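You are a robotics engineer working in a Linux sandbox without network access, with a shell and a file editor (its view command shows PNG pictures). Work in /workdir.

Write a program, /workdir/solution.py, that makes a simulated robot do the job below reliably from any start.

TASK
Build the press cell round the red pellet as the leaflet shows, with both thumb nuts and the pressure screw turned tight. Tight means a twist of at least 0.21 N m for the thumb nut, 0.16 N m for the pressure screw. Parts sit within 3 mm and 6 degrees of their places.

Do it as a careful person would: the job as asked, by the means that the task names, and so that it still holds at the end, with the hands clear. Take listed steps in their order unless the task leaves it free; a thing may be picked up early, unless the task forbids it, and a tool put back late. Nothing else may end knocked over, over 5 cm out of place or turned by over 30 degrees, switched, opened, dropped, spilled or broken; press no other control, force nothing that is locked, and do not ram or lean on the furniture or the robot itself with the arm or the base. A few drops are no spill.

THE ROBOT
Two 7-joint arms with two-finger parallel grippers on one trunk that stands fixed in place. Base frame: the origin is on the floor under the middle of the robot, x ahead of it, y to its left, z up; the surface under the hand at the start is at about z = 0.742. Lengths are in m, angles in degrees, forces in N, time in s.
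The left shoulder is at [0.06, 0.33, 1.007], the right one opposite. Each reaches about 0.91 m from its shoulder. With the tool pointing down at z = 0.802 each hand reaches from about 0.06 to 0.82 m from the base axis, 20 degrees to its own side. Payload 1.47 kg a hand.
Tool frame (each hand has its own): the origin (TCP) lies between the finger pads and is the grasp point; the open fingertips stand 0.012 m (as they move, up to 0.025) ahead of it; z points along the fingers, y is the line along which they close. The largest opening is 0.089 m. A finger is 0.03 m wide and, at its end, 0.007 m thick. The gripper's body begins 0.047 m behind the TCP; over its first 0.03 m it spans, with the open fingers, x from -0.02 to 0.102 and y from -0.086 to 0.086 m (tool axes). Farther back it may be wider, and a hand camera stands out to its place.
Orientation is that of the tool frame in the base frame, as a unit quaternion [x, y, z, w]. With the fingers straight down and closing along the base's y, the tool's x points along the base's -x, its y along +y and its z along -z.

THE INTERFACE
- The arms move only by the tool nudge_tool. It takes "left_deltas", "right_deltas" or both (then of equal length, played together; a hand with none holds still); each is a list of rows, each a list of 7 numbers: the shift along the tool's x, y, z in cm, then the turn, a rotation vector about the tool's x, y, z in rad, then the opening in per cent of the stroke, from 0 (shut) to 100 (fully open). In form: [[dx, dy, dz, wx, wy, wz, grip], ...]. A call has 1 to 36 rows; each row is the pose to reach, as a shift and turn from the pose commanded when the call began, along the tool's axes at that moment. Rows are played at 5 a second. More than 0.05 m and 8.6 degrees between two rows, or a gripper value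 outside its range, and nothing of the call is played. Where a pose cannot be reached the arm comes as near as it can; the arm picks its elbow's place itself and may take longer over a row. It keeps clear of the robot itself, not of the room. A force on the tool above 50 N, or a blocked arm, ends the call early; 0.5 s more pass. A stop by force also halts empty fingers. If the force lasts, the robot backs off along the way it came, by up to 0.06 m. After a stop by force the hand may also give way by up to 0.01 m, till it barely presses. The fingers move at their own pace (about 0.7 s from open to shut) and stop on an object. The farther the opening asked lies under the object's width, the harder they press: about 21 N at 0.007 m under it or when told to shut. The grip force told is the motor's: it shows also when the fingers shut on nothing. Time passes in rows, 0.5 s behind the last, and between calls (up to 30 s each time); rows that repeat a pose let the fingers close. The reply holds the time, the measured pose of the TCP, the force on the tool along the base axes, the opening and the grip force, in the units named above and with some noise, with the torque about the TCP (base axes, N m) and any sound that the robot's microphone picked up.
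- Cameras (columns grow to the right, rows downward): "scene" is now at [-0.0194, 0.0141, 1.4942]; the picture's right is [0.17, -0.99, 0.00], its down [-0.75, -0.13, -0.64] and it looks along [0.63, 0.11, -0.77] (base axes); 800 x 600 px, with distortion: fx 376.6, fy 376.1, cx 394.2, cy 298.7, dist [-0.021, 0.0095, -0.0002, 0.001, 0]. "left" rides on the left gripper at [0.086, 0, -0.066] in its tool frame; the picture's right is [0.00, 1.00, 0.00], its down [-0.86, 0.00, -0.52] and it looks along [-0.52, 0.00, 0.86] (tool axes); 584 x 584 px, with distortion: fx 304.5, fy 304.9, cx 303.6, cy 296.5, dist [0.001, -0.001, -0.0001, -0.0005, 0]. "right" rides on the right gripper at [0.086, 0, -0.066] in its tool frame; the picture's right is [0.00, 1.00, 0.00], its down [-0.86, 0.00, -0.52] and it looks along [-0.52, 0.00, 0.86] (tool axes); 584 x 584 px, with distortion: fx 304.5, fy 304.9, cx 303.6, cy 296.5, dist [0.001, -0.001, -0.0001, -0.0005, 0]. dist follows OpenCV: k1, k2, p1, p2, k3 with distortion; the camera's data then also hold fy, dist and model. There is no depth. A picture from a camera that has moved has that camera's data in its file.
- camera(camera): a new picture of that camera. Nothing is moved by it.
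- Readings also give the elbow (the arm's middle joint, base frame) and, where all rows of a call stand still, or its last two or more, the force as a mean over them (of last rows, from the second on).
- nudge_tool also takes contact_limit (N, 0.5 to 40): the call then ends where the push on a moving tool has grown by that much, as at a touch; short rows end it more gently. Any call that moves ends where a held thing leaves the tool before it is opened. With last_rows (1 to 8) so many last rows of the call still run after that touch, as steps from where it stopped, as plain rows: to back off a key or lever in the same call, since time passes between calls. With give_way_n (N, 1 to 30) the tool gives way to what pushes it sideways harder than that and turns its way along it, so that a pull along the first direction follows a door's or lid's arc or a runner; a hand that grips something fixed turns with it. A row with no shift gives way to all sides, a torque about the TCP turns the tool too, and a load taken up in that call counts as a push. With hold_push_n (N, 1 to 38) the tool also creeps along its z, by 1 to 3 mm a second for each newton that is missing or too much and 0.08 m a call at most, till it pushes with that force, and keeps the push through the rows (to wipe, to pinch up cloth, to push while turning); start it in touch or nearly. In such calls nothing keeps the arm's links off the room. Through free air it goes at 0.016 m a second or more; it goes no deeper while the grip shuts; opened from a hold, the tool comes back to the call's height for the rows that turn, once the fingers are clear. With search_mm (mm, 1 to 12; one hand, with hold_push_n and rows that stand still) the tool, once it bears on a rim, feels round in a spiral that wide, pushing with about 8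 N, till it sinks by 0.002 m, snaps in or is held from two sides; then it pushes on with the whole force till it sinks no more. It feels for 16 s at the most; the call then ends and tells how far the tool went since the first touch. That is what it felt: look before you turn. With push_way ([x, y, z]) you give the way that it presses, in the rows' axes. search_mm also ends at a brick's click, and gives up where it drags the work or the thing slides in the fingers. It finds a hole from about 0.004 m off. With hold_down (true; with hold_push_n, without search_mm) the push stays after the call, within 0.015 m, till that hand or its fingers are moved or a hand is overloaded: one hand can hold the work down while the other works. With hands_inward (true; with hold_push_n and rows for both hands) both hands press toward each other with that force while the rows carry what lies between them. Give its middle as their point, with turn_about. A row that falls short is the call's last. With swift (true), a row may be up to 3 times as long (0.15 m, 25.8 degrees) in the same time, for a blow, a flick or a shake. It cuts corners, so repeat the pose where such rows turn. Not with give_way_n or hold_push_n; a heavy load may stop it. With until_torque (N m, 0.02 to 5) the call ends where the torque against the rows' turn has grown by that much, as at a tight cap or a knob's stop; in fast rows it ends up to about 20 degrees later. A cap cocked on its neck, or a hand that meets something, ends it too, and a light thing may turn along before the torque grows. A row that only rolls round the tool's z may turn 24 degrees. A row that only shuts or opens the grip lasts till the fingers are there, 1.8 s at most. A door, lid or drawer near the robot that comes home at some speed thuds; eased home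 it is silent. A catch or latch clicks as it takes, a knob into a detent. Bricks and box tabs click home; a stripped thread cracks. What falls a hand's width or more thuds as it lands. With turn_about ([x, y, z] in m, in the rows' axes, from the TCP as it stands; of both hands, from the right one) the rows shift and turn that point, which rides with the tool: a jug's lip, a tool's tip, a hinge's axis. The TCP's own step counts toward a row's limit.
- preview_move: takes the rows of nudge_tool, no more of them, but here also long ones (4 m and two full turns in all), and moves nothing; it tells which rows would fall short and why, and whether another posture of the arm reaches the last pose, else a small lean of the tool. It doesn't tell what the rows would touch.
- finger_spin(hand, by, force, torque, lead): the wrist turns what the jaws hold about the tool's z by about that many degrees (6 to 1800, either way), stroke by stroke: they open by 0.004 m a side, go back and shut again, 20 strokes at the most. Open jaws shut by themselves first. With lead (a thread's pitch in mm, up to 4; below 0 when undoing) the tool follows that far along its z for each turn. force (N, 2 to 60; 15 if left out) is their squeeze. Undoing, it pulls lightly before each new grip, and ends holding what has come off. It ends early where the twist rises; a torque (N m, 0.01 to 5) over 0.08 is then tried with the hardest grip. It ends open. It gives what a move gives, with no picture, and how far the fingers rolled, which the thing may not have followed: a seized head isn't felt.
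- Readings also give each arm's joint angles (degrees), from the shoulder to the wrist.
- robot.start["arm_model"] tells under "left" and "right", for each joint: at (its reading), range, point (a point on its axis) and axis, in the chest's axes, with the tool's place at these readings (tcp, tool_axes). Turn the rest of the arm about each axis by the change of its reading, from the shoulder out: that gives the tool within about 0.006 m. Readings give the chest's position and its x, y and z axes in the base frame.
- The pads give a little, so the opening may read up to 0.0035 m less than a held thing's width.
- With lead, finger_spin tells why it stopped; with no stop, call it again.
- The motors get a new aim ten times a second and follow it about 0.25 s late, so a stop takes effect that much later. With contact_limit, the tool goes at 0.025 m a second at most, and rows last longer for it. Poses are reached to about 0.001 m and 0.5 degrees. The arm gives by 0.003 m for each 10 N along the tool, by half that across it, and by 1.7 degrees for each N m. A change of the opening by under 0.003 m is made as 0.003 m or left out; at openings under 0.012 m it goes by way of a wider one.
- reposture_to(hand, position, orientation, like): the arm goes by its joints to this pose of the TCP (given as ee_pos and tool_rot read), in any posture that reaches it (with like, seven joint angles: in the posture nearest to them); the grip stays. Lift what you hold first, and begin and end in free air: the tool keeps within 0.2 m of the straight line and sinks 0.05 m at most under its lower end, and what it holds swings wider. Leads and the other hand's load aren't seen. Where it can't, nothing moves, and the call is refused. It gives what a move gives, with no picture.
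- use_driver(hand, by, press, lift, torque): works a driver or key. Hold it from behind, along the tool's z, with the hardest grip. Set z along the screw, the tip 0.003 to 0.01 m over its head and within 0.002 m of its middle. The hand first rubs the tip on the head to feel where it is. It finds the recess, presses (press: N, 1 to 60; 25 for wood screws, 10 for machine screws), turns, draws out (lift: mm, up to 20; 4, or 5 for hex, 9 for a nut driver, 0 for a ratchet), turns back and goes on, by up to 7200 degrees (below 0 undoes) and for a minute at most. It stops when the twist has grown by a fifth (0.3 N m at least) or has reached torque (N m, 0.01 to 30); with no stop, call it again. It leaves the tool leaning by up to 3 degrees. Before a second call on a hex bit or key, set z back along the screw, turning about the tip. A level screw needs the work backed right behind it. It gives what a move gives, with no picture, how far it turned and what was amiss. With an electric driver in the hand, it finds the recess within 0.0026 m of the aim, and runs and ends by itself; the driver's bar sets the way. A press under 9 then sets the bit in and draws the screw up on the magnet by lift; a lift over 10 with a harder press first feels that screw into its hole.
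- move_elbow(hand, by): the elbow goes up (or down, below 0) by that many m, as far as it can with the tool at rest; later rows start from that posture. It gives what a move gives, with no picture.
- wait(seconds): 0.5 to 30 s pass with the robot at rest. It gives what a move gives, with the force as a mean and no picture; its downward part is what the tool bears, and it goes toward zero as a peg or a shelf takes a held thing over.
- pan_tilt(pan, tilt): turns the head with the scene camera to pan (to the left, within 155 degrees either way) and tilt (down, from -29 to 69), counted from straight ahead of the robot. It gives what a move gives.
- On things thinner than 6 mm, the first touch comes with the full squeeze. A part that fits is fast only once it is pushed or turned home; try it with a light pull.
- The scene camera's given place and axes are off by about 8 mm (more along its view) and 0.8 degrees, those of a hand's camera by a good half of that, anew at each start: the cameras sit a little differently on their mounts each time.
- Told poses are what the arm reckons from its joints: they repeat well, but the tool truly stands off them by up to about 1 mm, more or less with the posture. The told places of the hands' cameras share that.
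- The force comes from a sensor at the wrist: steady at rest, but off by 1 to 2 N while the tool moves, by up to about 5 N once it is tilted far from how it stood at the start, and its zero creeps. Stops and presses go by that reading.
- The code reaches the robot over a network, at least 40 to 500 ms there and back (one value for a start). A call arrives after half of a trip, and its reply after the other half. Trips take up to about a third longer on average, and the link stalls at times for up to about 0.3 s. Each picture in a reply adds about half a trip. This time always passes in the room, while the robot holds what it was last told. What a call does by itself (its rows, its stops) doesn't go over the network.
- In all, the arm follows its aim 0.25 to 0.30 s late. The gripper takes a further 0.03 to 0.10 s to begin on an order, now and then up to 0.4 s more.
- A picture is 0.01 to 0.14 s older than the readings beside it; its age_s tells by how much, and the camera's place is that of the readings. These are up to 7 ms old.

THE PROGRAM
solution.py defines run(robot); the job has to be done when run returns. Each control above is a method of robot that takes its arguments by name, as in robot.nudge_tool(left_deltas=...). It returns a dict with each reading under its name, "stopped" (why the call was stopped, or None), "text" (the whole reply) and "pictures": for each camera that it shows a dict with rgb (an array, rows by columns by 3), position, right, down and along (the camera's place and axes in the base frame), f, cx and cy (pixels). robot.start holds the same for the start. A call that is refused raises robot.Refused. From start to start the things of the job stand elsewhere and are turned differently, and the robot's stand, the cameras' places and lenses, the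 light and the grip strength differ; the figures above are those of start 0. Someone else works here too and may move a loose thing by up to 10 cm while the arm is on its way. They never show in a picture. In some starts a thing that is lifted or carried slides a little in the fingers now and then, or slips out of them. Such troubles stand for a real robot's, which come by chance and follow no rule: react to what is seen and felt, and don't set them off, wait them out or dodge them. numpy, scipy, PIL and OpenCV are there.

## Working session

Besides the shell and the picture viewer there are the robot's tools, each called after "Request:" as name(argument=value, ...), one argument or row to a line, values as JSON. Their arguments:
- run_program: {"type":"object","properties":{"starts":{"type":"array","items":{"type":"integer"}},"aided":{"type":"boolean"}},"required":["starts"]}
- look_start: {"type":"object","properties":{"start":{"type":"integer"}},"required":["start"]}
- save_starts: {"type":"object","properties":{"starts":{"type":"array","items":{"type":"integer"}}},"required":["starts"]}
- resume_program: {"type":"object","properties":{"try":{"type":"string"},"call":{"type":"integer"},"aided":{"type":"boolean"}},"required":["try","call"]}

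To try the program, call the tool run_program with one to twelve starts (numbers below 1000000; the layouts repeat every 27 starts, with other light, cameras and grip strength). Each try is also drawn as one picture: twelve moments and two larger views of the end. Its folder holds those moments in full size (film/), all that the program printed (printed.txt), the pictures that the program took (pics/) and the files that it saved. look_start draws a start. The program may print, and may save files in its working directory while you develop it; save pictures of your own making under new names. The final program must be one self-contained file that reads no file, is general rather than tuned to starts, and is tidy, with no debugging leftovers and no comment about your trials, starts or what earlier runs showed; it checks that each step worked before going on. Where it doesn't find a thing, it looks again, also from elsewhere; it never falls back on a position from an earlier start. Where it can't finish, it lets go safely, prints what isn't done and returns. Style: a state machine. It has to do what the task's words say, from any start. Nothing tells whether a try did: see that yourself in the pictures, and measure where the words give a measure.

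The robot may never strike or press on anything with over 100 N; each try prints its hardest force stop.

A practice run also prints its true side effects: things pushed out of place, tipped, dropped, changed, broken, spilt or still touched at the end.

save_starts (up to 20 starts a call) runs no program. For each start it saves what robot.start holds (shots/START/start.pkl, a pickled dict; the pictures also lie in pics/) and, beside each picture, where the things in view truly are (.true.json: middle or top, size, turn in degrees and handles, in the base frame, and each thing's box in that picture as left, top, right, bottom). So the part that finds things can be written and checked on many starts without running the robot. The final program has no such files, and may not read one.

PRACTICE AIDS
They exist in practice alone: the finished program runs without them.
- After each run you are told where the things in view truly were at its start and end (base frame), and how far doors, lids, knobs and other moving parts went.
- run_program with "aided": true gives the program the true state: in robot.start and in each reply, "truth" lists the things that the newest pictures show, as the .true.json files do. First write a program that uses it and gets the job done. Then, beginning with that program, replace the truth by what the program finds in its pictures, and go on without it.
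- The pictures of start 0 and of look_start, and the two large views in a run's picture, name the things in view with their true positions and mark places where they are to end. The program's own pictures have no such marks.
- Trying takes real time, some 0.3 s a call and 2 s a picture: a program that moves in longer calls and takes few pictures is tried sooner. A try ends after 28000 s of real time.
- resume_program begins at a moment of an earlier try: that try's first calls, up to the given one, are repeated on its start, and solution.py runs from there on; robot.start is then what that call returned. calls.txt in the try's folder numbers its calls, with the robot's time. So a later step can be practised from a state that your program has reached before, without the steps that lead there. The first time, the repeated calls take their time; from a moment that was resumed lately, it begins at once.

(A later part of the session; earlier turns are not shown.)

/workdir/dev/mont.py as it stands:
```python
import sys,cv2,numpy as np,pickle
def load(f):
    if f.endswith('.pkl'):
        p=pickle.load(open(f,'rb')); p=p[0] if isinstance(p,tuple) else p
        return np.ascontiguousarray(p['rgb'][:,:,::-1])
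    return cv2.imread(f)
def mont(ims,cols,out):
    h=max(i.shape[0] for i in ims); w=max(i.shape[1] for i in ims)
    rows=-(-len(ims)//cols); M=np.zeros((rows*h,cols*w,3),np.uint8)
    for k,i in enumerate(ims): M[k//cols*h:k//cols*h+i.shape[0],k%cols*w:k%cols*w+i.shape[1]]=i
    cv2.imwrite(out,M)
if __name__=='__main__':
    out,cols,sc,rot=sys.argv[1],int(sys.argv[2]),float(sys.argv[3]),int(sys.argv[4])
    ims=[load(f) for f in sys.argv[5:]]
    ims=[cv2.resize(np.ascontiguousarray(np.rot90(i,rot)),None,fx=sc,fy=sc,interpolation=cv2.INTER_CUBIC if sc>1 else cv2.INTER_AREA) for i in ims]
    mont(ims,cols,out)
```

Request:
run_program(
  starts=[0,1,2,5],
  aided=true,
)

```text
start 0: the program ran to its end; ended at 179 s after 112 calls; force stops 0; side effects: none; picture: runs/006_start0/film.png
truly, at the start (base frame, m): press cell frame middle [0.574, 0.082, 0.809], turned 172.0 degrees; white insulator middle [0.57, 0.316, 0.753], turned -88.0 degrees; steel anvil middle [0.63, 0.379, 0.759], turned -88.0 degrees; beige sleeve middle [0.572, 0.254, 0.763], turned -88.0 degrees; blue jacket middle [0.692, 0.381, 0.758], turned -88.0 degrees; red pellet middle [0.632, 0.317, 0.751], turned -88.0 degrees; brass plunger middle [0.696, 0.257, 0.761], turned -88.0 degrees; black insulator middle [0.568, 0.378, 0.753], turned -88.0 degrees; blue bridge middle [0.71, -0.175, 0.755], turned -91.0 degrees; thick washer middle [0.649, -0.112, 0.755], turned -91.0 degrees; thick washer middle [0.648, -0.174, 0.755], turned -91.0 degrees; thumb nut middle [0.591, -0.111, 0.753], turned 89.0 degrees; thumb nut middle [0.59, -0.173, 0.753], turned 89.0 degrees; pressure screw middle [0.647, -0.236, 0.771], turned 89.0 degrees; white clamp tray middle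 [0.65, -0.174, 0.753], turned -91.0 degrees; grey piston tray middle [0.632, 0.317, 0.75], turned -88.0 degrees
truly, at the end (base frame, m): press cell frame middle [0.574, 0.082, 0.809], turned 172.0 degrees; white insulator middle [0.57, 0.316, 0.753], turned -88.0 degrees; steel anvil middle [0.63, 0.379, 0.759], turned -88.0 degrees; beige sleeve middle [0.572, 0.254, 0.763], turned -88.0 degrees; blue jacket middle [0.692, 0.381, 0.758], turned -88.0 degrees; red pellet middle [0.632, 0.317, 0.751], turned -88.0 degrees; brass plunger middle [0.696, 0.257, 0.761], turned -88.0 degrees; black insulator middle [0.568, 0.378, 0.753], turned -88.0 degrees; blue bridge middle [0.71, -0.175, 0.755], turned -91.0 degrees; thick washer middle [0.649, -0.112, 0.755], turned -91.0 degrees; thick washer middle [0.648, -0.174, 0.755], turned -91.0 degrees; thumb nut middle [0.591, -0.111, 0.753], turned 89.0 degrees; thumb nut middle [0.59, -0.173, 0.753], turned 89.0 degrees; pressure screw middle [0.647, -0.236, 0.771], turned 89.0 degrees; grey piston tray middle [0.632, 0.317, 0.75], turned -88.0 degrees; white clamp tray middle [0.65, -0.174, 0.753], turned -91.0 degrees
0.1, -0.1] w 0.0887 [40.8, 41.1, -3.5, 61.1, 2.3, 77.9, -142.2] []
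right t 135.4 cmd [0.574 0.082 0.92 ] err mm [ 0.4 -0.4 -0.1] deg [-0.11  0.   -0.11] F [-0.1, -0.3, -0.2] w 0.0887 [40.6, 41.3, -3.2, 65.6, 2.1, 73.2, -142.2] []
right t 138.6 cmd [0.574 0.082 0.92 ] err mm [ 0.6 -0.1  0.3] deg [ 0.04  0.11 -0.03] F [-0.3, -0.3, 0.1] w 0.0887 [46.0, 41.9, -12.0, 65.4, 8.4, 73.6, -100.5] []
right t 141.6 cmd [0.574 0.082 0.92 ] err mm [0.2 0.1 0.1] deg [ 0.16  0.   -0.16] F [-0.8, -0.4, 0.1] w 0.0887 [49.7, 42.4, -18.3, 65.6, 12.8, 73.8, -57.5] []
right t 144.8 cmd [0.574 0.082 0.92 ] err mm [-0.1 -0.3 -0.3] deg [0.21 0.09 0.18] F [-0.4, -0.2, -0.2] w 0.0887 [54.7, 43.7, -26.8, 65.6, 19.1, 74.7, -15.7] []
right t 148.1 cmd [0.574 0.082 0.92 ] err mm [ 0.  -0.6  0.1] deg [-0.11 -0.   -0.11] F [-0.1, -0.2, 0.0] w 0.0887 [58.1, 45.3, -33.0, 65.0, 23.4, 76.0, 27.6] []
right t 151.9 cmd [0.574 0.082 0.92 ] err mm [ 0.2 -0.2 -0.2] deg [-0.24  0.08  0.08] F [-0.2, -0.2, 0.1] w 0.0887 [50.4, 42.9, -19.5, 65.1, 13.6, 74.4, -57.9] []
right t 155.2 cmd [ 0.42  -0.218  0.98 ] err mm [-0.5 -0.3 -0.3] deg [ 0.   -0.11 -0.34] F [-0.2, 0.1, -0.1] w 0.0887 [44.3, -20.4, -24.3, 133.4, -9.1, 65.5, -154.6] []
left t 158.0 cmd [0.45 0.1  0.86] err mm [ 0.4 -0.5  0.2] deg [ 0.23  0.11 -0.23] F [-0.2, -0.2, 0.3] w 0.045 [132.1, -51.2, -90.2, 124.8, -56.6, 69.2, -109.7] []
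right t 161.4 cmd [ 0.45 -0.14  1.02] err mm [ 0.4 -0.2  0. ] deg [-0.24  0.08 -0.16] F [-0.1, -0.1, 0.3] w 0.0887 [37.0, -8.4, -10.3, 117.1, -1.7, 71.3, -62.5] []
right t 164.8 cmd [ 0.45 -0.14  1.02] err mm [-0.2 -0.4 -0.2] deg [ 0.   -0.11 -0.11] F [-0.2, 0.0, 0.0] w 0.0887 [29.8, -8.6, -3.6, 117.5, -0.6, 71.0, 26.6] []
right t 168.1 cmd [ 0.45 -0.14  1.02] err mm [-0.1 -0.8 -0.1] deg [-0.16 -0.   -0.  ] F [-0.2, -0.1, -0.1] w 0.0887 [22.7, -8.6, 3.0, 117.5, 0.4, 71.1, 115.6] []
right t 170.7 cmd [ 0.45 -0.13  1.  ] err mm [-0.3 -0.2 -0.1] deg [ 0.09 -0.07  0.14] F [0.1, 0.0, 0.1] w 0.0887 [27.3, -11.4, -22.5, 135.9, 58.5, 64.8, 63.2] []
left t 172.3 cmd [0.45 0.1  0.86] err mm [0.1 0.1 0. ] deg [ 0.    0.11 -0.11] F [0.1, -0.1, 0.3] w 0.045 [131.9, -51.3, -90.1, 124.9, -56.7, 69.1, -109.7] []
left t 175.5 cmd [0.45 0.1  0.86] err mm [-0.1  0.   0. ] deg [ 0.32  0.13 -0.23] F [0.1, 0.1, 0.1] w 0.045 [132.1, -43.1, -93.1, 125.7, -50.0, 63.1, -68.8] []
left t 178.7 cmd [0.45 0.1  0.86] err mm [ 0.  -0.2  0.2] deg [ 0.32  0.16 -0.16] F [0.2, -0.1, 0.1] w 0.045 [133.2, -33.3, -97.1, 126.7, -40.9, 56.7, -29.9] []

start 1: the program ran to its end; ended at 201 s after 112 calls; force stops 0; side effects: none; picture: runs/006_start1/film.png
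truly, at the start (base frame, m): press cell frame middle [0.624, 0.031, 0.809], turned -149.0 degrees; white insulator middle [0.576, 0.32, 0.753], turned -92.0 degrees; steel anvil middle [0.64, 0.38, 0.759], turned -92.0 degrees; beige sleeve middle [0.574, 0.258, 0.763], turned -92.0 degrees; blue jacket middle [0.702, 0.378, 0.758], turned -92.0 degrees; red pellet middle [0.638, 0.318, 0.751], turned -92.0 degrees; brass plunger middle [0.698, 0.254, 0.761], turned -92.0 degrees; black insulator middle [0.578, 0.382, 0.753], turned -92.0 degrees; blue bridge middle [0.705, -0.17, 0.755], turned -90.0 degrees; thick washer middle [0.643, -0.108, 0.755], turned -90.0 degrees; thick washer middle [0.643, -0.17, 0.755], turned -90.0 degrees; thumb nut middle [0.585, -0.108, 0.753], turned 90.0 degrees; thumb nut middle [0.585, -0.17, 0.753], turned 90.0 degrees; pressure screw middle [0.643, -0.232, 0.771], turned 90.0 degrees; white clamp tray middle [0.645, -0.17, 0.753], turned -90.0 degrees; grey piston tray middle [0.638, 0.318, 0.75], turned -92.0 degrees
truly, at the end (base frame, m): press cell frame middle [0.624, 0.031, 0.809], turned -149.0 degrees; white insulator middle [0.576, 0.32, 0.753], turned -92.0 degrees; steel anvil middle [0.64, 0.38, 0.759], turned -92.0 degrees; beige sleeve middle [0.574, 0.258, 0.763], turned -92.0 degrees; blue jacket middle [0.702, 0.378, 0.758], turned -92.0 degrees; red pellet middle [0.638, 0.318, 0.751], turned -92.0 degrees; brass plunger middle [0.698, 0.254, 0.761], turned -92.0 degrees; black insulator middle [0.578, 0.382, 0.753], turned -92.0 degrees; blue bridge middle [0.705, -0.17, 0.755], turned -90.0 degrees; thick washer middle [0.643, -0.108, 0.755], turned -90.0 degrees; thick washer middle [0.643,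 -0.17, 0.755], turned -90.0 degrees; thumb nut middle [0.585, -0.108, 0.753], turned 90.0 degrees; thumb nut middle [0.585, -0.17, 0.753], turned 90.0 degrees; pressure screw middle [0.643, -0.232, 0.771], turned 90.0 degrees; grey piston tray middle [0.638, 0.318, 0.75], turned -92.0 degrees; white clamp tray middle [0.645, -0.17, 0.753], turned -90.0 degrees
 deg [ 0.   -0.11  0.  ] F [0.9, 0.4, 0.0] w 0.0888 [36.0, 44.5, -6.2, 55.7, 4.4, 80.0, -149.2] []
right t 153.2 cmd [0.624 0.031 0.92 ] err mm [ 0.1 -0.3  0.3] deg [ 0.   -0.11  0.  ] F [0.4, 0.4, -0.1] w 0.0888 [35.9, 44.4, -5.9, 60.6, 4.2, 75.1, -149.3] []
right t 156.8 cmd [0.624 0.031 0.92 ] err mm [ 0.2 -0.3  0.4] deg [ 0.04  0.11 -0.03] F [0.2, 0.5, 0.0] w 0.0888 [40.7, 45.2, -14.4, 60.1, 10.5, 75.8, -107.2] []
right t 160.3 cmd [0.624 0.031 0.92 ] err mm [-0.1  0.1  0.1] deg [ 0.24  0.08 -0.08] F [0.7, 0.0, -0.1] w 0.0888 [45.4, 46.3, -23.2, 60.1, 17.2, 76.6, -65.1] []
right t 163.9 cmd [0.624 0.031 0.92 ] err mm [ 0.2 -0.1  0.2] deg [ 0.15 -0.06  0.03] F [0.0, 0.5, -0.4] w 0.0888 [48.4, 47.3, -29.0, 60.2, 21.6, 77.1, -22.1] []
right t 167.5 cmd [0.624 0.031 0.92 ] err mm [0.2 0.  0.3] deg [ 0.34 -0.11  0.23] F [0.3, 0.5, -0.2] w 0.0888 [52.6, 49.4, -37.4, 59.8, 28.2, 78.6, 20.0] []
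right t 171.7 cmd [0.624 0.031 0.92 ] err mm [0.4 0.1 0.2] deg [ 0.16  0.   -0.16] F [0.2, 0.2, -0.1] w 0.0888 [45.0, 46.4, -22.5, 59.8, 16.6, 76.6, -64.7] []
right t 175.2 cmd [ 0.42  -0.269  0.98 ] err mm [-0.6 -0.2 -0.8] deg [ 0.   -0.11  0.11] F [0.5, 0.2, 0.0] w 0.0888 [41.6, -23.9, -28.4, 135.4, -12.1, 66.3, -159.8] []
left t 178.0 cmd [0.45 0.1  0.86] err mm [-0.1 -0.5 -0.1] deg [-0.11  0.11  0.  ] F [0.0, -0.3, 0.1] w 0.0449 [28.2, 5.4, 2.4, 129.6, -0.1, 45.1, -149.4] []
right t 181.6 cmd [ 0.45 -0.14  1.02] err mm [ 0.  -0.4  0. ] deg [-0.08 -0.08  0.16] F [0.3, 0.3, -0.3] w 0.0888 [36.3, -8.7, -9.6, 117.5, -1.6, 71.1, -62.8] []
right t 185.2 cmd [ 0.45 -0.14  1.02] err mm [0.1 0.  0.3] deg [ 0.11  0.   -0.11] F [0.2, 0.2, 0.0] w 0.0888 [29.1, -8.5, -2.9, 117.4, -0.4, 71.1, 26.4] []
right t 188.7 cmd [ 0.45 -0.14  1.02] err mm [0.  0.  0.1] deg [ 0.24 -0.08 -0.16] F [0.1, 0.0, -0.3] w 0.0888 [22.1, -8.7, 3.6, 117.6, 0.7, 70.9, 115.5] []
right t 191.5 cmd [ 0.45 -0.13  1.  ] err mm [ 0.2 -0.2 -0.3] deg [ 0.23  0.   -0.  ] F [0.9, 0.5, -0.1] w 0.0888 [26.0, -11.2, -21.4, 135.9, 58.8, 65.0, 63.0] []
left t 193.3 cmd [0.45 0.1  0.86] err mm [-0.3  0.2 -0.1] deg [-0.23  0.11  0.11] F [0.0, -0.1, -0.1] w 0.0449 [28.1, 5.3, 2.4, 129.6, 0.0, 45.0, -149.4] []
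left t 196.9 cmd [0.45 0.1  0.86] err mm [-0.3 -0.2 -0.1] deg [-0.21 -0.09 -0.33] F [-0.2, -0.1, -0.1] w 0.0449 [29.6, 5.3, 0.9, 129.7, 0.1, 44.8, -104.8] []
left t 200.3 cmd [0.45 0.1  0.86] err mm [-0.2 -0.6 -0.2] deg [-0.08 -0.24  0.16] F [-0.1, -0.1, -0.2] w 0.0449 [31.2, 5.3, -0.6, 129.8, 0.1, 44.8, -59.4] []

start 2: the program ran to its end; ended at 180 s after 112 calls; force stops 0; side effects: none; picture: runs/006_start2/film.png
truly, at the start (base frame, m): press cell frame middle [0.563, 0.029, 0.809], turned -2.0 degrees; white insulator middle [0.584, 0.31, 0.753], turned -85.0 degrees; steel anvil middle [0.64, 0.377, 0.759], turned -85.0 degrees; beige sleeve middle [0.589, 0.248, 0.763], turned -85.0 degrees; blue jacket middle [0.702, 0.383, 0.758], turned -85.0 degrees; red pellet middle [0.645, 0.316, 0.751], turned -85.0 degrees; brass plunger middle [0.713, 0.259, 0.761], turned -85.0 degrees; black insulator middle [0.578, 0.372, 0.753], turned -85.0 degrees; blue bridge middle [0.695, -0.16, 0.755], turned -91.0 degrees; thick washer middle [0.634, -0.097, 0.755], turned -91.0 degrees; thick washer middle [0.633, -0.159, 0.755], turned -91.0 degrees; thumb nut middle [0.576, -0.096, 0.753], turned 89.0 degrees; thumb nut middle [0.575, -0.158, 0.753], turned 89.0 degrees; pressure screw middle [0.632, -0.221, 0.771], turned 89.0 degrees; grey piston tray middle [0.645, 0.316, 0.75], turned -85.0 degrees; white clamp tray middle [0.635, -0.159, 0.753], turned -91.0 degrees
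truly, at the end (base frame, m): press cell frame middle [0.563, 0.029, 0.809], turned -2.0 degrees; white insulator middle [0.584, 0.31, 0.753], turned -85.0 degrees; steel anvil middle [0.64, 0.377, 0.759], turned -85.0 degrees; beige sleeve middle [0.589, 0.248, 0.763], turned -85.0 degrees; blue jacket middle [0.702, 0.383, 0.758], turned -85.0 degrees; red pellet middle [0.645, 0.316, 0.751], turned -85.0 degrees; brass plunger middle [0.713, 0.259, 0.761], turned -85.0 degrees; black insulator middle [0.578, 0.372, 0.753], turned -85.0 degrees; blue bridge middle [0.695, -0.16, 0.755], turned -91.0 degrees; thick washer middle [0.634, -0.097, 0.755], turned -91.0 degrees; thick washer middle [0.633, -0.159, 0.755], turned -91.0 degrees; thumb nut middle [0.576, -0.096, 0.753], turned 89.0 degrees; thumb nut middle [0.575, -0.158, 0.753], turned 89.0 degrees; pressure screw middle [0.632, -0.221, 0.771], turned 89.0 degrees; grey piston tray middle [0.645, 0.316, 0.75], turned -85.0 degrees; white clamp tray middle [0.635, -0.159, 0.753], turned -91.0 degrees
-0.23  0.   -0.11] F [-0.2, 0.0, 0.5] w 0.0889 [41.3, 30.4, -7.8, 78.7, 4.0, 71.3, -146.6] []
right t 136.6 cmd [0.563 0.029 0.92 ] err mm [ 0.4 -0.5  0.4] deg [-0.11  0.   -0.11] F [-0.3, 0.1, 0.1] w 0.0889 [41.0, 31.4, -7.3, 81.9, 4.0, 67.0, -146.7] []
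right t 139.8 cmd [0.563 0.029 0.92 ] err mm [-0.1  0.  -0.1] deg [ 0.04  0.11 -0.13] F [-0.2, 0.1, 0.1] w 0.0889 [47.1, 32.2, -15.6, 81.6, 9.0, 67.5, -104.6] []
right t 142.7 cmd [0.563 0.029 0.92 ] err mm [ 0.1 -0.7  0.3] deg [ 0.24  0.08 -0.16] F [0.0, 0.3, 0.2] w 0.0889 [53.1, 33.1, -24.0, 81.9, 14.2, 67.9, -62.7] []
right t 146.0 cmd [0.563 0.029 0.92 ] err mm [ 0.  -0.3 -0.1] deg [0.06 0.15 0.03] F [-0.3, 0.4, 0.2] w 0.0889 [58.8, 35.0, -32.1, 81.5, 19.2, 69.0, -20.6] []
right t 149.2 cmd [0.563 0.029 0.92 ] err mm [-0.1 -0.3 -0.2] deg [ 0.23  0.   -0.  ] F [-0.3, 0.4, 0.4] w 0.0889 [63.0, 36.6, -38.3, 81.5, 23.4, 69.7, 22.1] []
right t 153.0 cmd [0.563 0.029 0.92 ] err mm [0.3 0.  0. ] deg [ 0.    0.   -0.08] F [-0.3, 0.2, 0.3] w 0.0889 [53.1, 33.3, -23.9, 81.7, 13.8, 67.9, -62.4] []
right t 156.4 cmd [ 0.42  -0.271  0.98 ] err mm [-0.7 -0.  -0.4] deg [ 0.11 -0.11 -0.23] F [0.0, 0.2, 0.5] w 0.0889 [45.5, -25.0, -31.9, 135.3, -14.0, 66.8, -158.2] []
left t 159.1 cmd [0.45 0.1  0.86] err mm [-0.1 -0.4  0.4] deg [ 0.23 -0.11  0.23] F [0.3, -0.2, -0.3] w 0.0439 [27.2, 5.3, 3.5, 129.6, -0.8, 45.1, -148.6] []
right t 162.5 cmd [ 0.45 -0.14  1.02] err mm [ 0.2 -0.4 -0.2] deg [-0.08  0.24 -0.16] F [-0.4, 0.0, 0.2] w 0.0889 [39.9, -8.5, -13.0, 117.2, -2.1, 71.3, -62.1] []
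right t 165.9 cmd [ 0.45 -0.14  1.02] err mm [-0.3 -0.6 -0.1] deg [ 0.23  0.23 -0.  ] F [-0.4, 0.3, 0.1] w 0.0889 [32.4, -8.6, -6.2, 117.4, -0.6, 71.2, 26.5] []
right t 169.3 cmd [ 0.45 -0.14  1.02] err mm [-0.2 -0.3  0.2] deg [ 0.08  0.08 -0.08] F [-0.5, 0.1, 0.1] w 0.0889 [25.2, -8.5, 0.6, 117.4, 0.2, 71.2, 115.9] []
right t 171.9 cmd [ 0.45 -0.13  1.  ] err mm [-0.3 -0.6 -0.2] deg [-0.09  0.18  0.  ] F [-2.3, -1.8, 2.5] w 0.0889 [30.2, -11.6, -25.2, 135.9, 57.8, 64.3, 63.9] []
left t 173.5 cmd [0.45 0.1  0.86] err mm [-0.1 -0.4  0.4] deg [ 0.23 -0.11  0.23] F [0.3, -0.2, -0.2] w 0.0439 [27.2, 5.3, 3.5, 129.5, -0.8, 45.1, -148.6] []
left t 176.8 cmd [0.45 0.1  0.86] err mm [0.  0.1 0.2] deg [ 0.21  0.09 -0.23] F [0.5, -0.3, -0.3] w 0.0439 [28.7, 5.4, 1.9, 129.4, -0.5, 45.3, -104.2] []
left t 179.8 cmd [0.45 0.1  0.86] err mm [ 0.2 -0.5  0.1] deg [ 0.08  0.24 -0.16] F [0.8, -0.3, -0.3] w 0.0439 [30.3, 5.6, 0.3, 129.2, 0.0, 45.5, -59.5] []

start 5: the program ran to its end; ended at 160 s after 112 calls; force stops 0; side effects: none; picture: runs/006_start5/film.png
truly, at the start (base frame, m): press cell frame middle [0.648, 0.108, 0.809], turned 66.0 degrees; white insulator middle [0.566, 0.349, 0.753], turned -91.0 degrees; steel anvil middle [0.629, 0.41, 0.759], turned -91.0 degrees; beige sleeve middle [0.564, 0.287, 0.763], turned -91.0 degrees; blue jacket middle [0.691, 0.409, 0.758], turned -91.0 degrees; red pellet middle [0.628, 0.348, 0.751], turned -91.0 degrees; brass plunger middle [0.688, 0.285, 0.761], turned -91.0 degrees; black insulator middle [0.567, 0.411, 0.753], turned -91.0 degrees; blue bridge middle [0.702, -0.13, 0.755], turned -91.0 degrees; thick washer middle [0.641, -0.067, 0.755], turned -91.0 degrees; thick washer middle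 [0.64, -0.129, 0.755], turned -91.0 degrees; thumb nut middle [0.584, -0.065, 0.753], turned 89.0 degrees; thumb nut middle [0.582, -0.127, 0.753], turned 89.0 degrees; pressure screw middle [0.638, -0.191, 0.771], turned 89.0 degrees; grey piston tray middle [0.628, 0.348, 0.75], turned -91.0 degrees; white clamp tray middle [0.642, -0.129, 0.753], turned -91.0 degrees
truly, at the end (base frame, m): press cell frame middle [0.648, 0.108, 0.809], turned 66.0 degrees; white insulator middle [0.566, 0.349, 0.753], turned -91.0 degrees; steel anvil middle [0.629, 0.41, 0.759], turned -91.0 degrees; beige sleeve middle [0.564, 0.287, 0.763], turned -91.0 degrees; blue jacket middle [0.691, 0.409, 0.758], turned -91.0 degrees; red pellet middle [0.628, 0.348, 0.751], turned -91.0 degrees; brass plunger middle [0.688, 0.285, 0.761], turned -91.0 degrees; black insulator middle [0.567, 0.411, 0.753], turned -91.0 degrees; blue bridge middle [0.702, -0.13, 0.755], turned -91.0 degrees; thick washer middle [0.641, -0.067, 0.755], turned -91.0 degrees; thick washer middle [0.64, -0.129, 0.755], turned -91.0 degrees; thumb nut middle [0.584, -0.065, 0.753], turned 89.0 degrees; thumb nut middle [0.582, -0.127, 0.753], turned 89.0 degrees; pressure screw middle [0.638, -0.191, 0.771], turned 89.0 degrees; white clamp tray middle [0.642, -0.129, 0.753], turned -91.0 degrees; grey piston tray middle [0.628, 0.348, 0.75], turned -91.0 degrees
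.0, 19.5, -9.2, 94.6, -133.6] []
['right hand out of reach, approached as far as the arm can: row 2 (row 2: the arm is stretched; short by 0.005 m and 7.0 degrees)']
right t 129.5 cmd [0.648 0.108 0.92 ] err mm [ -6.5 -43.9  18.1] deg [ -0.35  -0.58 113.21] F [0.2, 0.1, 0.3] w 0.0888 [32.4, 64.3, 8.9, 22.5, -8.2, 92.9, -122.4] []
['right hand out of reach, approached as far as the arm can: row 2 (row 2: the arm is stretched; short by 0.002 m and 4.0 degrees)']
right t 131.5 cmd [0.648 0.108 0.92 ] err mm [ -7.  -40.   14.8] deg [ -0.75  -0.75 140.37] F [0.1, 0.4, -0.1] w 0.0888 [33.6, 66.5, 5.3, 19.0, -5.0, 93.8, -105.0] []
['right hand out of reach, approached as far as the arm can: row 3 (row 3: the arm is stretched; short by 0.003 m and 4.0 degrees)']
right t 133.9 cmd [0.641  0.068  0.9348] err mm [-2.4 -1.  -1.3] deg [ 0.   -0.16 10.55] F [0.3, 0.1, 0.0] w 0.0888 [34.6, 63.3, -0.6, 24.8, 0.4, 91.7, -66.1] []
['right hand out of reach, approached as far as the arm can: row 6 (row 6: the arm is stretched; short by 0.002 m and 4.0 degrees)']
right t 137.2 cmd [ 0.42  -0.192  0.98 ] err mm [ 0.8 -0.6  0.6] deg [-0.11 -0.11  0.23] F [0.1, 0.5, 0.2] w 0.0888 [19.9, -16.5, 1.0, 131.7, 0.1, 64.8, -159.4] []
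left t 140.1 cmd [0.45 0.1  0.86] err mm [-0.4 -0.9  0.1] deg [0.11 0.   0.11] F [-0.3, 0.2, 0.2] w 0.0448 [132.0, -48.8, -90.9, 125.2, -54.8, 67.2, -110.4] []
right t 143.4 cmd [ 0.45 -0.14  1.02] err mm [ 0.7 -0.6  0.8] deg [-0.16 -0.    0.08] F [-0.1, 0.3, 0.2] w 0.0888 [13.4, -8.6, 11.8, 117.1, 1.7, 71.3, -65.6] []
right t 146.7 cmd [ 0.45 -0.14  1.02] err mm [ 0.9 -0.5  0.6] deg [0.11 0.23 0.23] F [0.2, 0.5, 0.1] w 0.0888 [7.7, -8.6, 16.9, 117.0, 2.8, 71.5, 23.3] []
right t 150.0 cmd [ 0.45 -0.14  1.02] err mm [ 0.8 -0.9  0.3] deg [-0.08  0.08 -0.  ] F [0.2, 0.3, 0.2] w 0.0888 [1.6, -9.1, 22.7, 117.1, 3.6, 71.4, 112.8] []
right t 152.5 cmd [ 0.45 -0.13  1.  ] err mm [ 1.  -1.   0.8] deg [ 0.02 -0.    0.18] F [0.2, 0.6, 0.3] w 0.0888 [2.0, -10.1, 1.0, 135.0, 61.5, 68.9, 61.5] []
left t 154.1 cmd [0.45 0.1  0.86] err mm [-0.3 -0.6  0.2] deg [0.   0.   0.23] F [-0.1, 0.3, 0.7] w 0.0448 [131.8, -48.9, -90.9, 125.2, -54.8, 67.1, -110.4] []
left t 157.0 cmd [0.45 0.1  0.86] err mm [ 0.2 -0.7  0.2] deg [0.11 0.04 0.03] F [-0.2, 0.2, 0.0] w 0.0448 [132.3, -39.7, -94.4, 126.1, -47.0, 60.6, -70.5] []
left t 159.7 cmd [0.45 0.1  0.86] err mm [ 0.2 -0.6  0.4] deg [ 0.16  0.16 -0.16] F [-0.5, -0.4, 0.5] w 0.0448 [133.9, -30.0, -98.7, 127.1, -37.4, 54.6, -32.2] []
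```

```bash
cd /workdir; python3 dev/mont.py /tmp/a.png 3 1 2 runs/006_start0/grip{0,1,2}.pkl runs/006_start0/left_f{1,2}.pkl runs/006_start0/left_g25.pkl
python3 - <<'E'
import json,numpy as np
SL=np.array([.06,.33]);SR=np.array([.06,-.33])
for s in range(27):
    T=[]
    for c in ['scene','left','right']:
        T+=json.load(open(f'shots/{s}/pics/000_{c}.true.json'))['things']
    f=[t for t in T if 'frame' in t['name']][0]; c=np.array(f['centre'][:2]);a=np.radians(f['yaw']);u=0.07*np.array([np.cos(a),np.sin(a)])
    d=lambda p,S:int(1000*np.linalg.norm(np.array(p[:2])-S))
    cl=[t for t in T if any(k in t['name'] for k in['bridge','washer','nut','screw'])]
    pi=[t for t in T if any(k in t['name'] for k in['insul','anvil','sleeve','jacket','pellet','plunger'])]
    print(s,c,int(f['yaw']+90)%180-90,'L',[d(p,SL) for p in (c,c+u,c-u)],'R',[d(p,SR) for p in (c,c+u,c-u)],'clamp R max',max(d(t['centre'],SR) for t in cl),'L max',max(d(t['centre'],SL) for t in cl),'piston L max',max(d(t['centre'],SL) for t in pi))
E
```

```text
0 [0.574 0.082] -8 L [570, 504, 637] R [658, 612, 708] clamp R max 668 L max 823 piston L max 640
1 [0.624 0.031] 31 L [638, 605, 677] R [669, 599, 739] clamp R max 664 L max 816 piston L max 643
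2 [0.563 0.029] -2 L [586, 648, 525] R [617, 674, 564] clamp R max 657 L max 802 piston L max 656
3 [0.57  0.079] -19 L [568, 637, 499] R [653, 693, 619] clamp R max 678 L max 786 piston L max 660
4 [0.632 0.1  ] 6 L [616, 555, 679] R [715, 656, 776] clamp R max 723 L max 818 piston L max 694
5 [0.648 0.108] 66 L [628, 636, 628] R [733, 794, 673] clamp R max 672 L max 789 piston L max 635
6 [ 0.64  -0.038] 72 L [686, 672, 707] R [649, 700, 602] clamp R max 697 L max 922 piston L max 728
7 [0.632 0.046] -31 L [638, 708, 568] R [684, 717, 657] clamp R max 648 L max 861 piston L max 661
8 [0.656 0.091] 72 L [642, 641, 650] R [729, 786, 674] clamp R max 713 L max 851 piston L max 691
9 [0.595 0.039] -19 L [609, 540, 678] R [649, 610, 693] clamp R max 658 L max 819 piston L max 640
10 [ 0.651 -0.026] 62 L [689, 689, 697] R [664, 723, 608] clamp R max 652 L max 889 piston L max 659
11 [0.672 0.032] -24 L [680, 610, 750] R [711, 672, 753] clamp R max 700 L max 885 piston L max 716
12 [0.619 0.014] 1 L [642, 703, 582] R [656, 717, 597] clamp R max 661 L max 849 piston L max 658
13 [0.588 0.159] 52 L [555, 582, 535] R [719, 788, 650] clamp R max 695 L max 758 piston L max 646
14 [0.586 0.065] 17 L [588, 540, 641] R [657, 592, 724] clamp R max 665 L max 812 piston L max 661
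15 [0.615 0.164] -4 L [579, 511, 647] R [743, 695, 793] clamp R max 688 L max 751 piston L max 661
16 [0.563 0.047] 31 L [577, 614, 545] R [628, 698, 559] clamp R max 665 L max 813 piston L max 656
17 [ 0.621 -0.083] 17 L [696, 657, 740] R [612, 543, 682] clamp R max 643 L max 892 piston L max 665
18 [0.614 0.156] 33 L [580, 627, 538] R [736, 806, 667] clamp R max 678 L max 786 piston L max 640
19 [0.618 0.108] -16 L [600, 670, 530] R [709, 752, 670] clamp R max 653 L max 815 piston L max 651
20 [0.637 0.076] -38 L [630, 562, 698] R [705, 688, 728] clamp R max 714 L max 844 piston L max 692
21 [0.602 0.103] 34 L [587, 628, 552] R [693, 763, 623] clamp R max 657 L max 816 piston L max 640
22 [ 0.589 -0.055] -17 L [654, 588, 720] R [596, 548, 648] clamp R max 659 L max 883 piston L max 675
23 [ 0.629 -0.011] -9 L [663, 728, 598] R [652, 708, 598] clamp R max 703 L max 886 piston L max 698
24 [0.581 0.004] 80 L [614, 644, 591] R [618, 573, 668] clamp R max 647 L max 838 piston L max 655
25 [0.579 0.118] -78 L [560, 602, 524] R [685, 654, 721] clamp R max 683 L max 797 piston L max 662
26 [0.665 0.016] 30 L [681, 721, 646] R [696, 766, 626] clamp R max 698 L max 886 piston L max 696
```

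View /tmp/a.png

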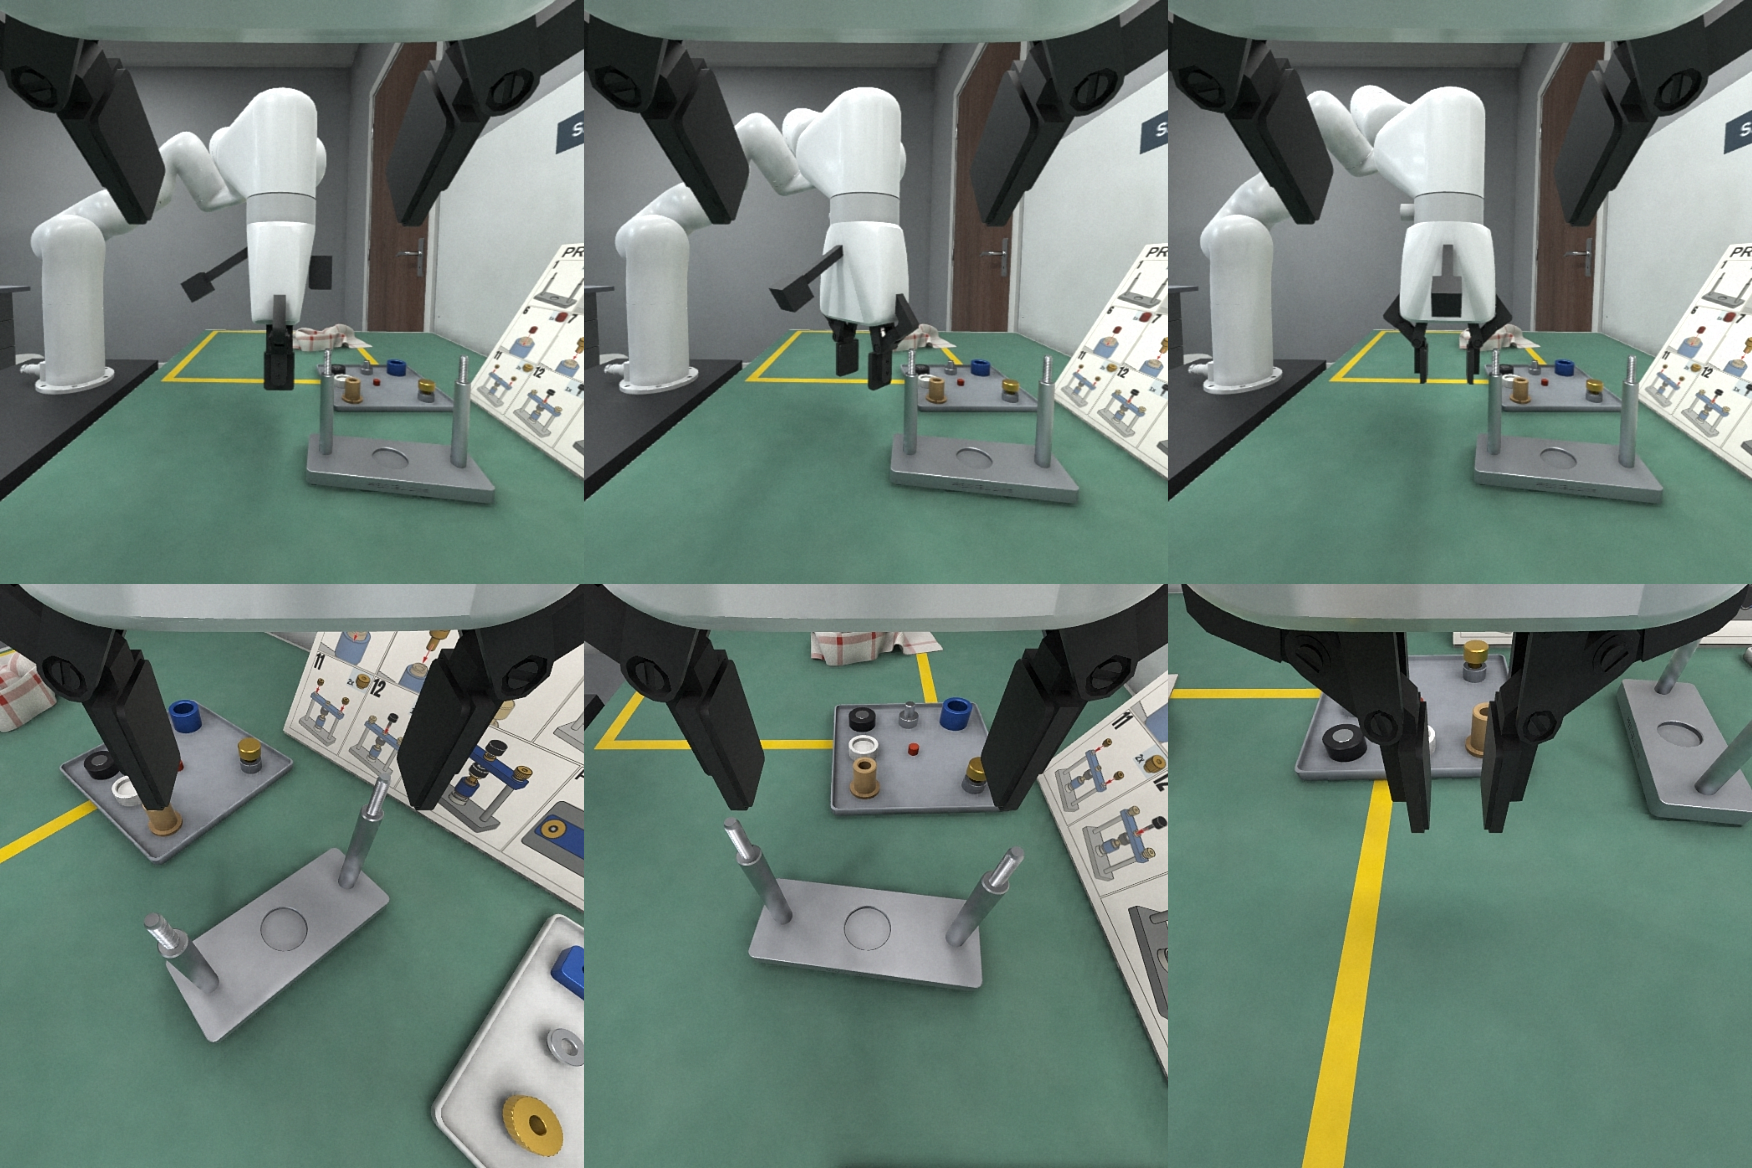

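```bash
cd /workdir; cat > dev/cam.py <<'E'
import numpy as np,cv2,pickle
from scipy.spatial.transform import Rotation as Rot
def ld(f):
    p,r=pickle.load(open(f,'rb')); return p,r
def campose(p):
    R=np.c_[p['right'],p['down'],p['along']]; U,_,V=np.linalg.svd(R); return np.array(p['position'],float),U@V
def proj_c(p,X):
    x=X[...,0]/X[...,2];y=X[...,1]/X[...,2];k1,k2,p1,p2,k3=p['dist'];r2=x*x+y*y;s=1+r2*(k1+r2*(k2+r2*k3))
    return np.stack([p['f']*(x*s+2*p1*x*y+p2*(r2+2*x*x))+p['cx'],p['fy']*(y*s+p1*(r2+2*y*y)+2*p2*x*y)+p['cy']],-1)
E
python3 - <<'E'
import sys;sys.path.insert(0,'dev')
from cam import *
for s in [0,1,2,5]:
  for side in ['left','right']:
    for k in ['g100','r2']:
        p,r=ld(f'runs/006_start{s}/{side}_{k}.pkl'); c,R=campose(p); T=Rot.from_quat(r[side+'_tool_rot']).as_matrix()
        print(s,side,k,np.round(1000*T.T@(c-r[side+'_ee_pos']),1),np.round((T.T@R)[:,2],4),np.round((T.T@R)[:,0],4),p['f'],p['fy'],p['cx'],p['cy'],p['dist'])
ims=[]
for k in ['g100','g50']:
    p,r=ld(f'runs/006_start0/left_{k}.pkl'); im=(255*(p['rgb'][::-1,::-1,::-1]/255.)**0.55).astype(np.uint8)
    ims.append(cv2.resize(im[10:260,0:300],None,fx=3,fy=3,interpolation=cv2.INTER_CUBIC))
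cv2.imwrite('/tmp/a.png',np.hstack(ims))
E
```

```text
0 left g100 [ 87.1   0.6 -66.1] [-5.177e-01 -4.000e-04  8.556e-01] [-0.e+00  1.e+00  5.e-04] 304.5 304.9 303.6 296.5 [ 0.001  -0.001  -0.0001 -0.0005  0.    ]
0 left r2 [ 85.9   0.5 -66.6] [-0.5165  0.0011  0.8563] [ 4.e-04  1.e+00 -1.e-03] 304.5 304.9 303.6 296.5 [ 0.001  -0.001  -0.0001 -0.0005  0.    ]
0 right g100 [ 88.1   0.1 -67.1] [-5.168e-01  1.000e-04  8.561e-01] [-9.e-04  1.e+00 -6.e-04] 304.5 304.9 303.6 296.5 [ 0.001  -0.001  -0.0001 -0.0005  0.    ]
0 right r2 [ 86.8  -1.5 -67. ] [-5.175e-01 -3.000e-04  8.557e-01] [9.e-04 1.e+00 9.e-04] 304.5 304.9 303.6 296.5 [ 0.001  -0.001  -0.0001 -0.0005  0.    ]
1 left g100 [ 87.3   0.2 -66.1] [-5.162e-01  5.000e-04  8.565e-01] [ 9.e-04  1.e+00 -0.e+00] 304.5 304.9 303.6 296.5 [ 0.001  -0.001  -0.0001 -0.0005  0.    ]
1 left r2 [ 86.5   0.8 -65.9] [-0.5184  0.0009  0.8551] [-1.0e-04  1.0e+00 -1.1e-03] 304.5 304.9 303.6 296.5 [ 0.001  -0.001  -0.0001 -0.0005  0.    ]
1 right g100 [ 88.1  -0.4 -66.9] [-5.176e-01  7.000e-04  8.556e-01] [-4.e-04  1.e+00 -1.e-03] 304.5 304.9 303.6 296.5 [ 0.001  -0.001  -0.0001 -0.0005  0.    ]
1 right r2 [ 86.2  -1.7 -67. ] [-0.5174 -0.      0.8557] [1.e-03 1.e+00 6.e-04] 304.5 304.9 303.6 296.5 [ 0.001  -0.001  -0.0001 -0.0005  0.    ]
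2 left g100 [ 85.3   0.1 -66.1] [-0.5184 -0.0014  0.8551] [-1.0e-04  1.0e+00  1.6e-03] 304.5 304.9 303.6 296.5 [ 0.001  -0.001  -0.0001 -0.0005  0.    ]
2 left r2 [ 86.3  -1.  -65.9] [-0.5159 -0.0013  0.8566] [0.0011 1.     0.0022] 304.5 304.9 303.6 296.5 [ 0.001  -0.001  -0.0001 -0.0005  0.    ]
2 right g100 [ 85.1   1.1 -67.4] [-0.5188 -0.0009  0.8549] [0.     1.     0.0011] 304.5 304.9 303.6 296.5 [ 0.001  -0.001  -0.0001 -0.0005  0.    ]
2 right r2 [ 87.4   1.  -67.3] [-0.5182  0.0019  0.8553] [-1.0e-04  1.0e+00 -2.3e-03] 304.5 304.9 303.6 296.5 [ 0.001  -0.001  -0.0001 -0.0005  0.    ]
5 left g100 [ 87.1   0.7 -66.4] [-5.167e-01  2.000e-04  8.562e-01] [ 1.e-04  1.e+00 -2.e-04] 304.5 304.9 303.6 296.5 [ 0.001  -0.001  -0.0001 -0.0005  0.    ]
5 left r2 [ 86.1   0.7 -66.4] [-5.173e-01  8.000e-04  8.558e-01] [ 0.e+00  1.e+00 -9.e-04] 304.5 304.9 303.6 296.5 [ 0.001  -0.001  -0.0001 -0.0005  0.    ]
5 right g100 [ 88.    0.4 -67.2] [-5.167e-01 -3.000e-04  8.562e-01] [-7.e-04  1.e+00 -1.e-04] 304.5 304.9 303.6 296.5 [ 0.001  -0.001  -0.0001 -0.0005  0.    ]
5 right r2 [ 86.7  -1.5 -66.9] [-5.174e-01 -7.000e-04  8.558e-01] [-0.0013  1.     -0.    ] 304.5 304.9 303.6 296.5 [ 0.001  -0.001  -0.0001 -0.0005  0.    ]
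```

View /tmp/a.png

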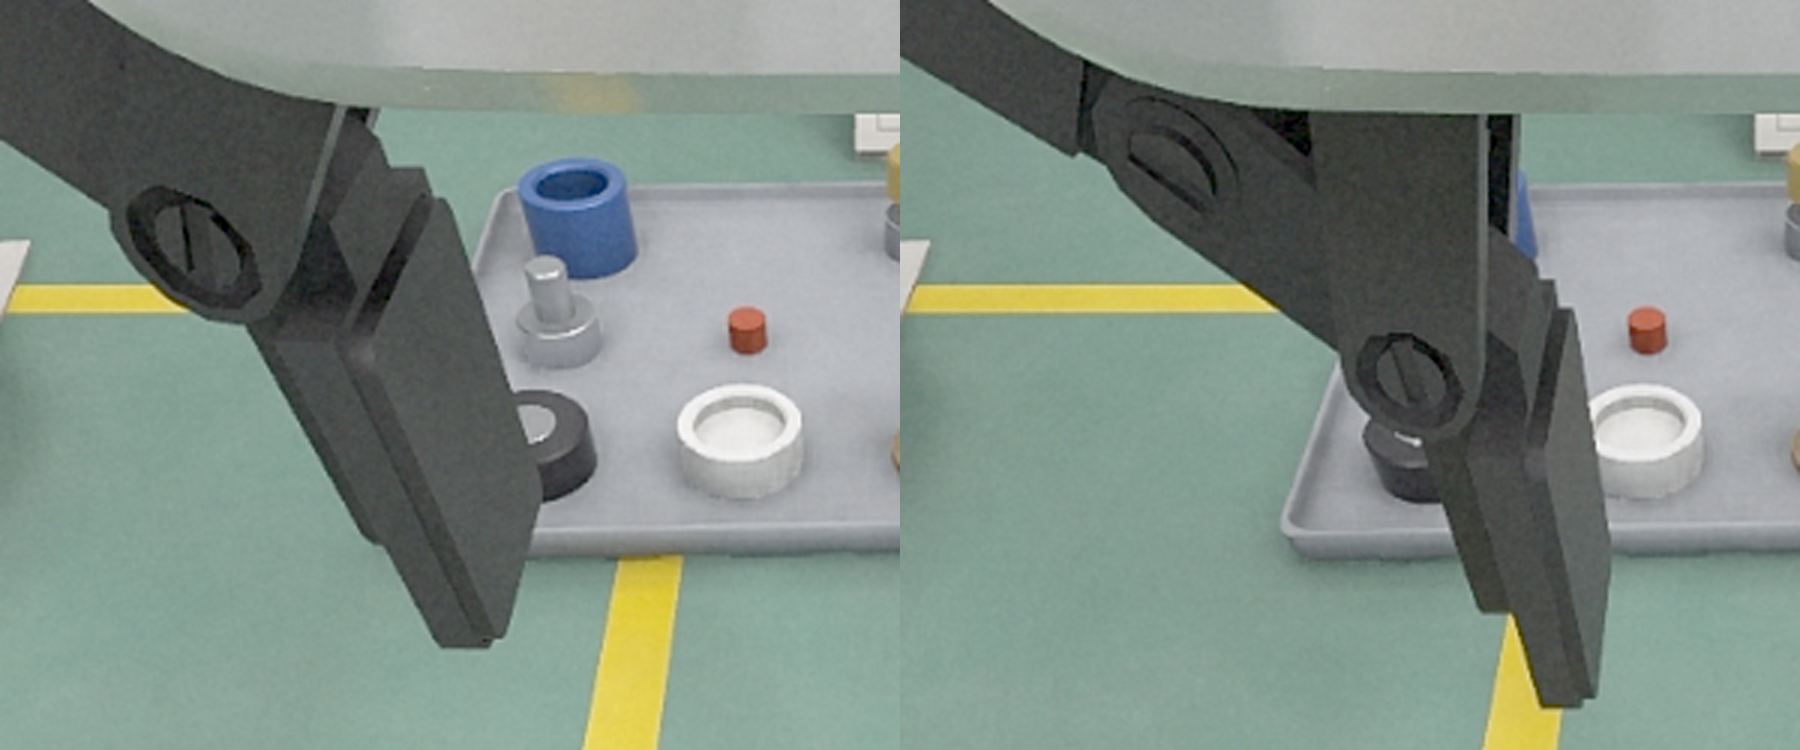

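```bash
cd /workdir; cat > dev/ba.py <<'E'
import sys;sys.path.insert(0,'dev')
from cam import *
from scipy.optimize import least_squares
sift=cv2.SIFT_create(contrastThreshold=0.015)
a=np.radians(31.15)
RC=np.array([[0,-np.cos(a),-np.sin(a)],[1,0,0],[0,-np.sin(a),np.cos(a)]]); PC=np.array([0.086,0,-0.066])
def feats(p):
    g=cv2.cvtColor(p['rgb'],cv2.COLOR_RGB2GRAY); m=np.full(g.shape,255,np.uint8); m[530:]=0
    cv2.fillPoly(m,[np.array([[0,584],[0,500],[150,345],[205,345],[215,420],[180,584]]),np.array([[584,584],[584,490],[460,345],[405,345],[395,420],[430,584]])],0)
    k,d=sift.detectAndCompute(g,m); K=np.array([[p['f'],0,p['cx']],[0,p['fy'],p['cy']],[0,0,1]])
    u=cv2.undistortPoints((np.array([q.pt for q in k])-0.25)[:,None],K,p['dist'])[:,0]
    return np.c_[u,np.ones(len(u))],d
out={}
for s in [0,1,2,5]:
  for side in ['left','right']:
    names=['g100']+[f'r{i}' for i in range(5)]+[f't{i}' for i in range(6)]+[f'f{i}' for i in range(5)]
    D=[ld(f'runs/006_start{s}/{side}_{k}.pkl') for k in names]; F=[feats(p) for p,r in D]
    M=[]
    for i in range(len(D)):
        for j in range(i):
            m=cv2.BFMatcher().knnMatch(F[i][1],F[j][1],k=2); m=[a for a,b in m if a.distance<0.7*b.distance]
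            if len(m)>5: M.append((i,j,F[i][0][[a.queryIdx for a in m]],F[j][0][[a.trainIdx for a in m]]))
    for mode in ['cam','tcp']:
        def poses(x):
            P=[]
            for p,r in D:
                c,R=campose(p); T=R@RC.T
                tcp=c-T@PC if mode=='cam' else np.array(r[side+'_ee_pos'])
                P.append((tcp+T@(PC+x[:3]/1000),T@Rot.from_rotvec(np.radians(x[3:])).as_matrix()@RC))
            return P
        def res(x):
            P=poses(x);o=[]
            for i,j,a,b in M:
                t=P[i][0]-P[j][0]; ra=a@P[i][1].T; rb=b@P[j][1].T
                e=np.einsum('ij,ij->i',np.cross(t,ra),rb); ga=np.cross(t,rb)@P[i][1]; gb=np.cross(t,ra)@P[j][1]
                o.append(304*e/np.sqrt((ga[:,:2]**2).sum(1)+(gb[:,:2]**2).sum(1)))
            return np.r_[np.concatenate(o),x[:3]/5,x[3:]/0.5]
        x=np.zeros(6)
        for sc in [4,1,0.4]: sol=least_squares(res,x,loss='cauchy',f_scale=sc); x=sol.x
        r=res(x); print(s,side,mode,np.round(x,2),len(r),'med',np.round(np.median(np.abs(r)),3)); out[s,side,mode]=x
pickle.dump(out,open('dev/ba.pkl','wb'))
E
python3 dev/ba.py
```

```text
0 left cam [ 6.    2.82  0.55 -0.18 -0.76 -0.21] 2565 med 18.911
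0 left tcp [ 6.69  2.89  0.57 -0.17 -0.73 -0.2 ] 2565 med 18.86
0 right cam [ 2.78 -3.15 -0.08  0.02  0.21 -0.74] 2309 med 34.373
0 right tcp [ 3.47 -3.02  0.03  0.05  0.23 -0.73] 2309 med 34.378
1 left cam [ 0.8   9.08  0.11  0.14 -0.03  0.14] 2493 med 29.82
1 left tcp [ 1.57  8.84  0.15  0.09 -0.03  0.07] 2493 med 29.9
1 right cam [-4.68  2.6  -0.04 -0.02 -0.27 -0.1 ] 3818 med 35.143
1 right tcp [-4.18  2.51  0.07 -0.05 -0.26 -0.19] 3818 med 35.165
2 left cam [ 3.78 -0.65 -0.29  0.58 -0.32  0.38] 1893 med 16.946
2 left tcp [ 4.26 -1.04  0.04  0.53 -0.35  0.28] 1893 med 16.884
2 right cam [ 1.57 -3.32  0.11  0.54 -0.12 -0.07] 1957 med 32.553
2 right tcp [ 1.81 -3.58 -0.12  0.47 -0.13 -0.06] 1957 med 32.485
5 left cam [-1.58  4.26 -0.58 -0.42  0.34  0.25] 2710 med 17.668
5 left tcp [-0.82  3.99 -0.08 -0.49  0.27  0.23] 2710 med 17.84
5 right cam [ -5.28   2.46 -30.54  -0.22   0.23   0.08] 5286 med 7.63
5 right tcp [ -5.06   2.26 -37.48  -0.19   0.22   0.14] 5286 med 7.53
```

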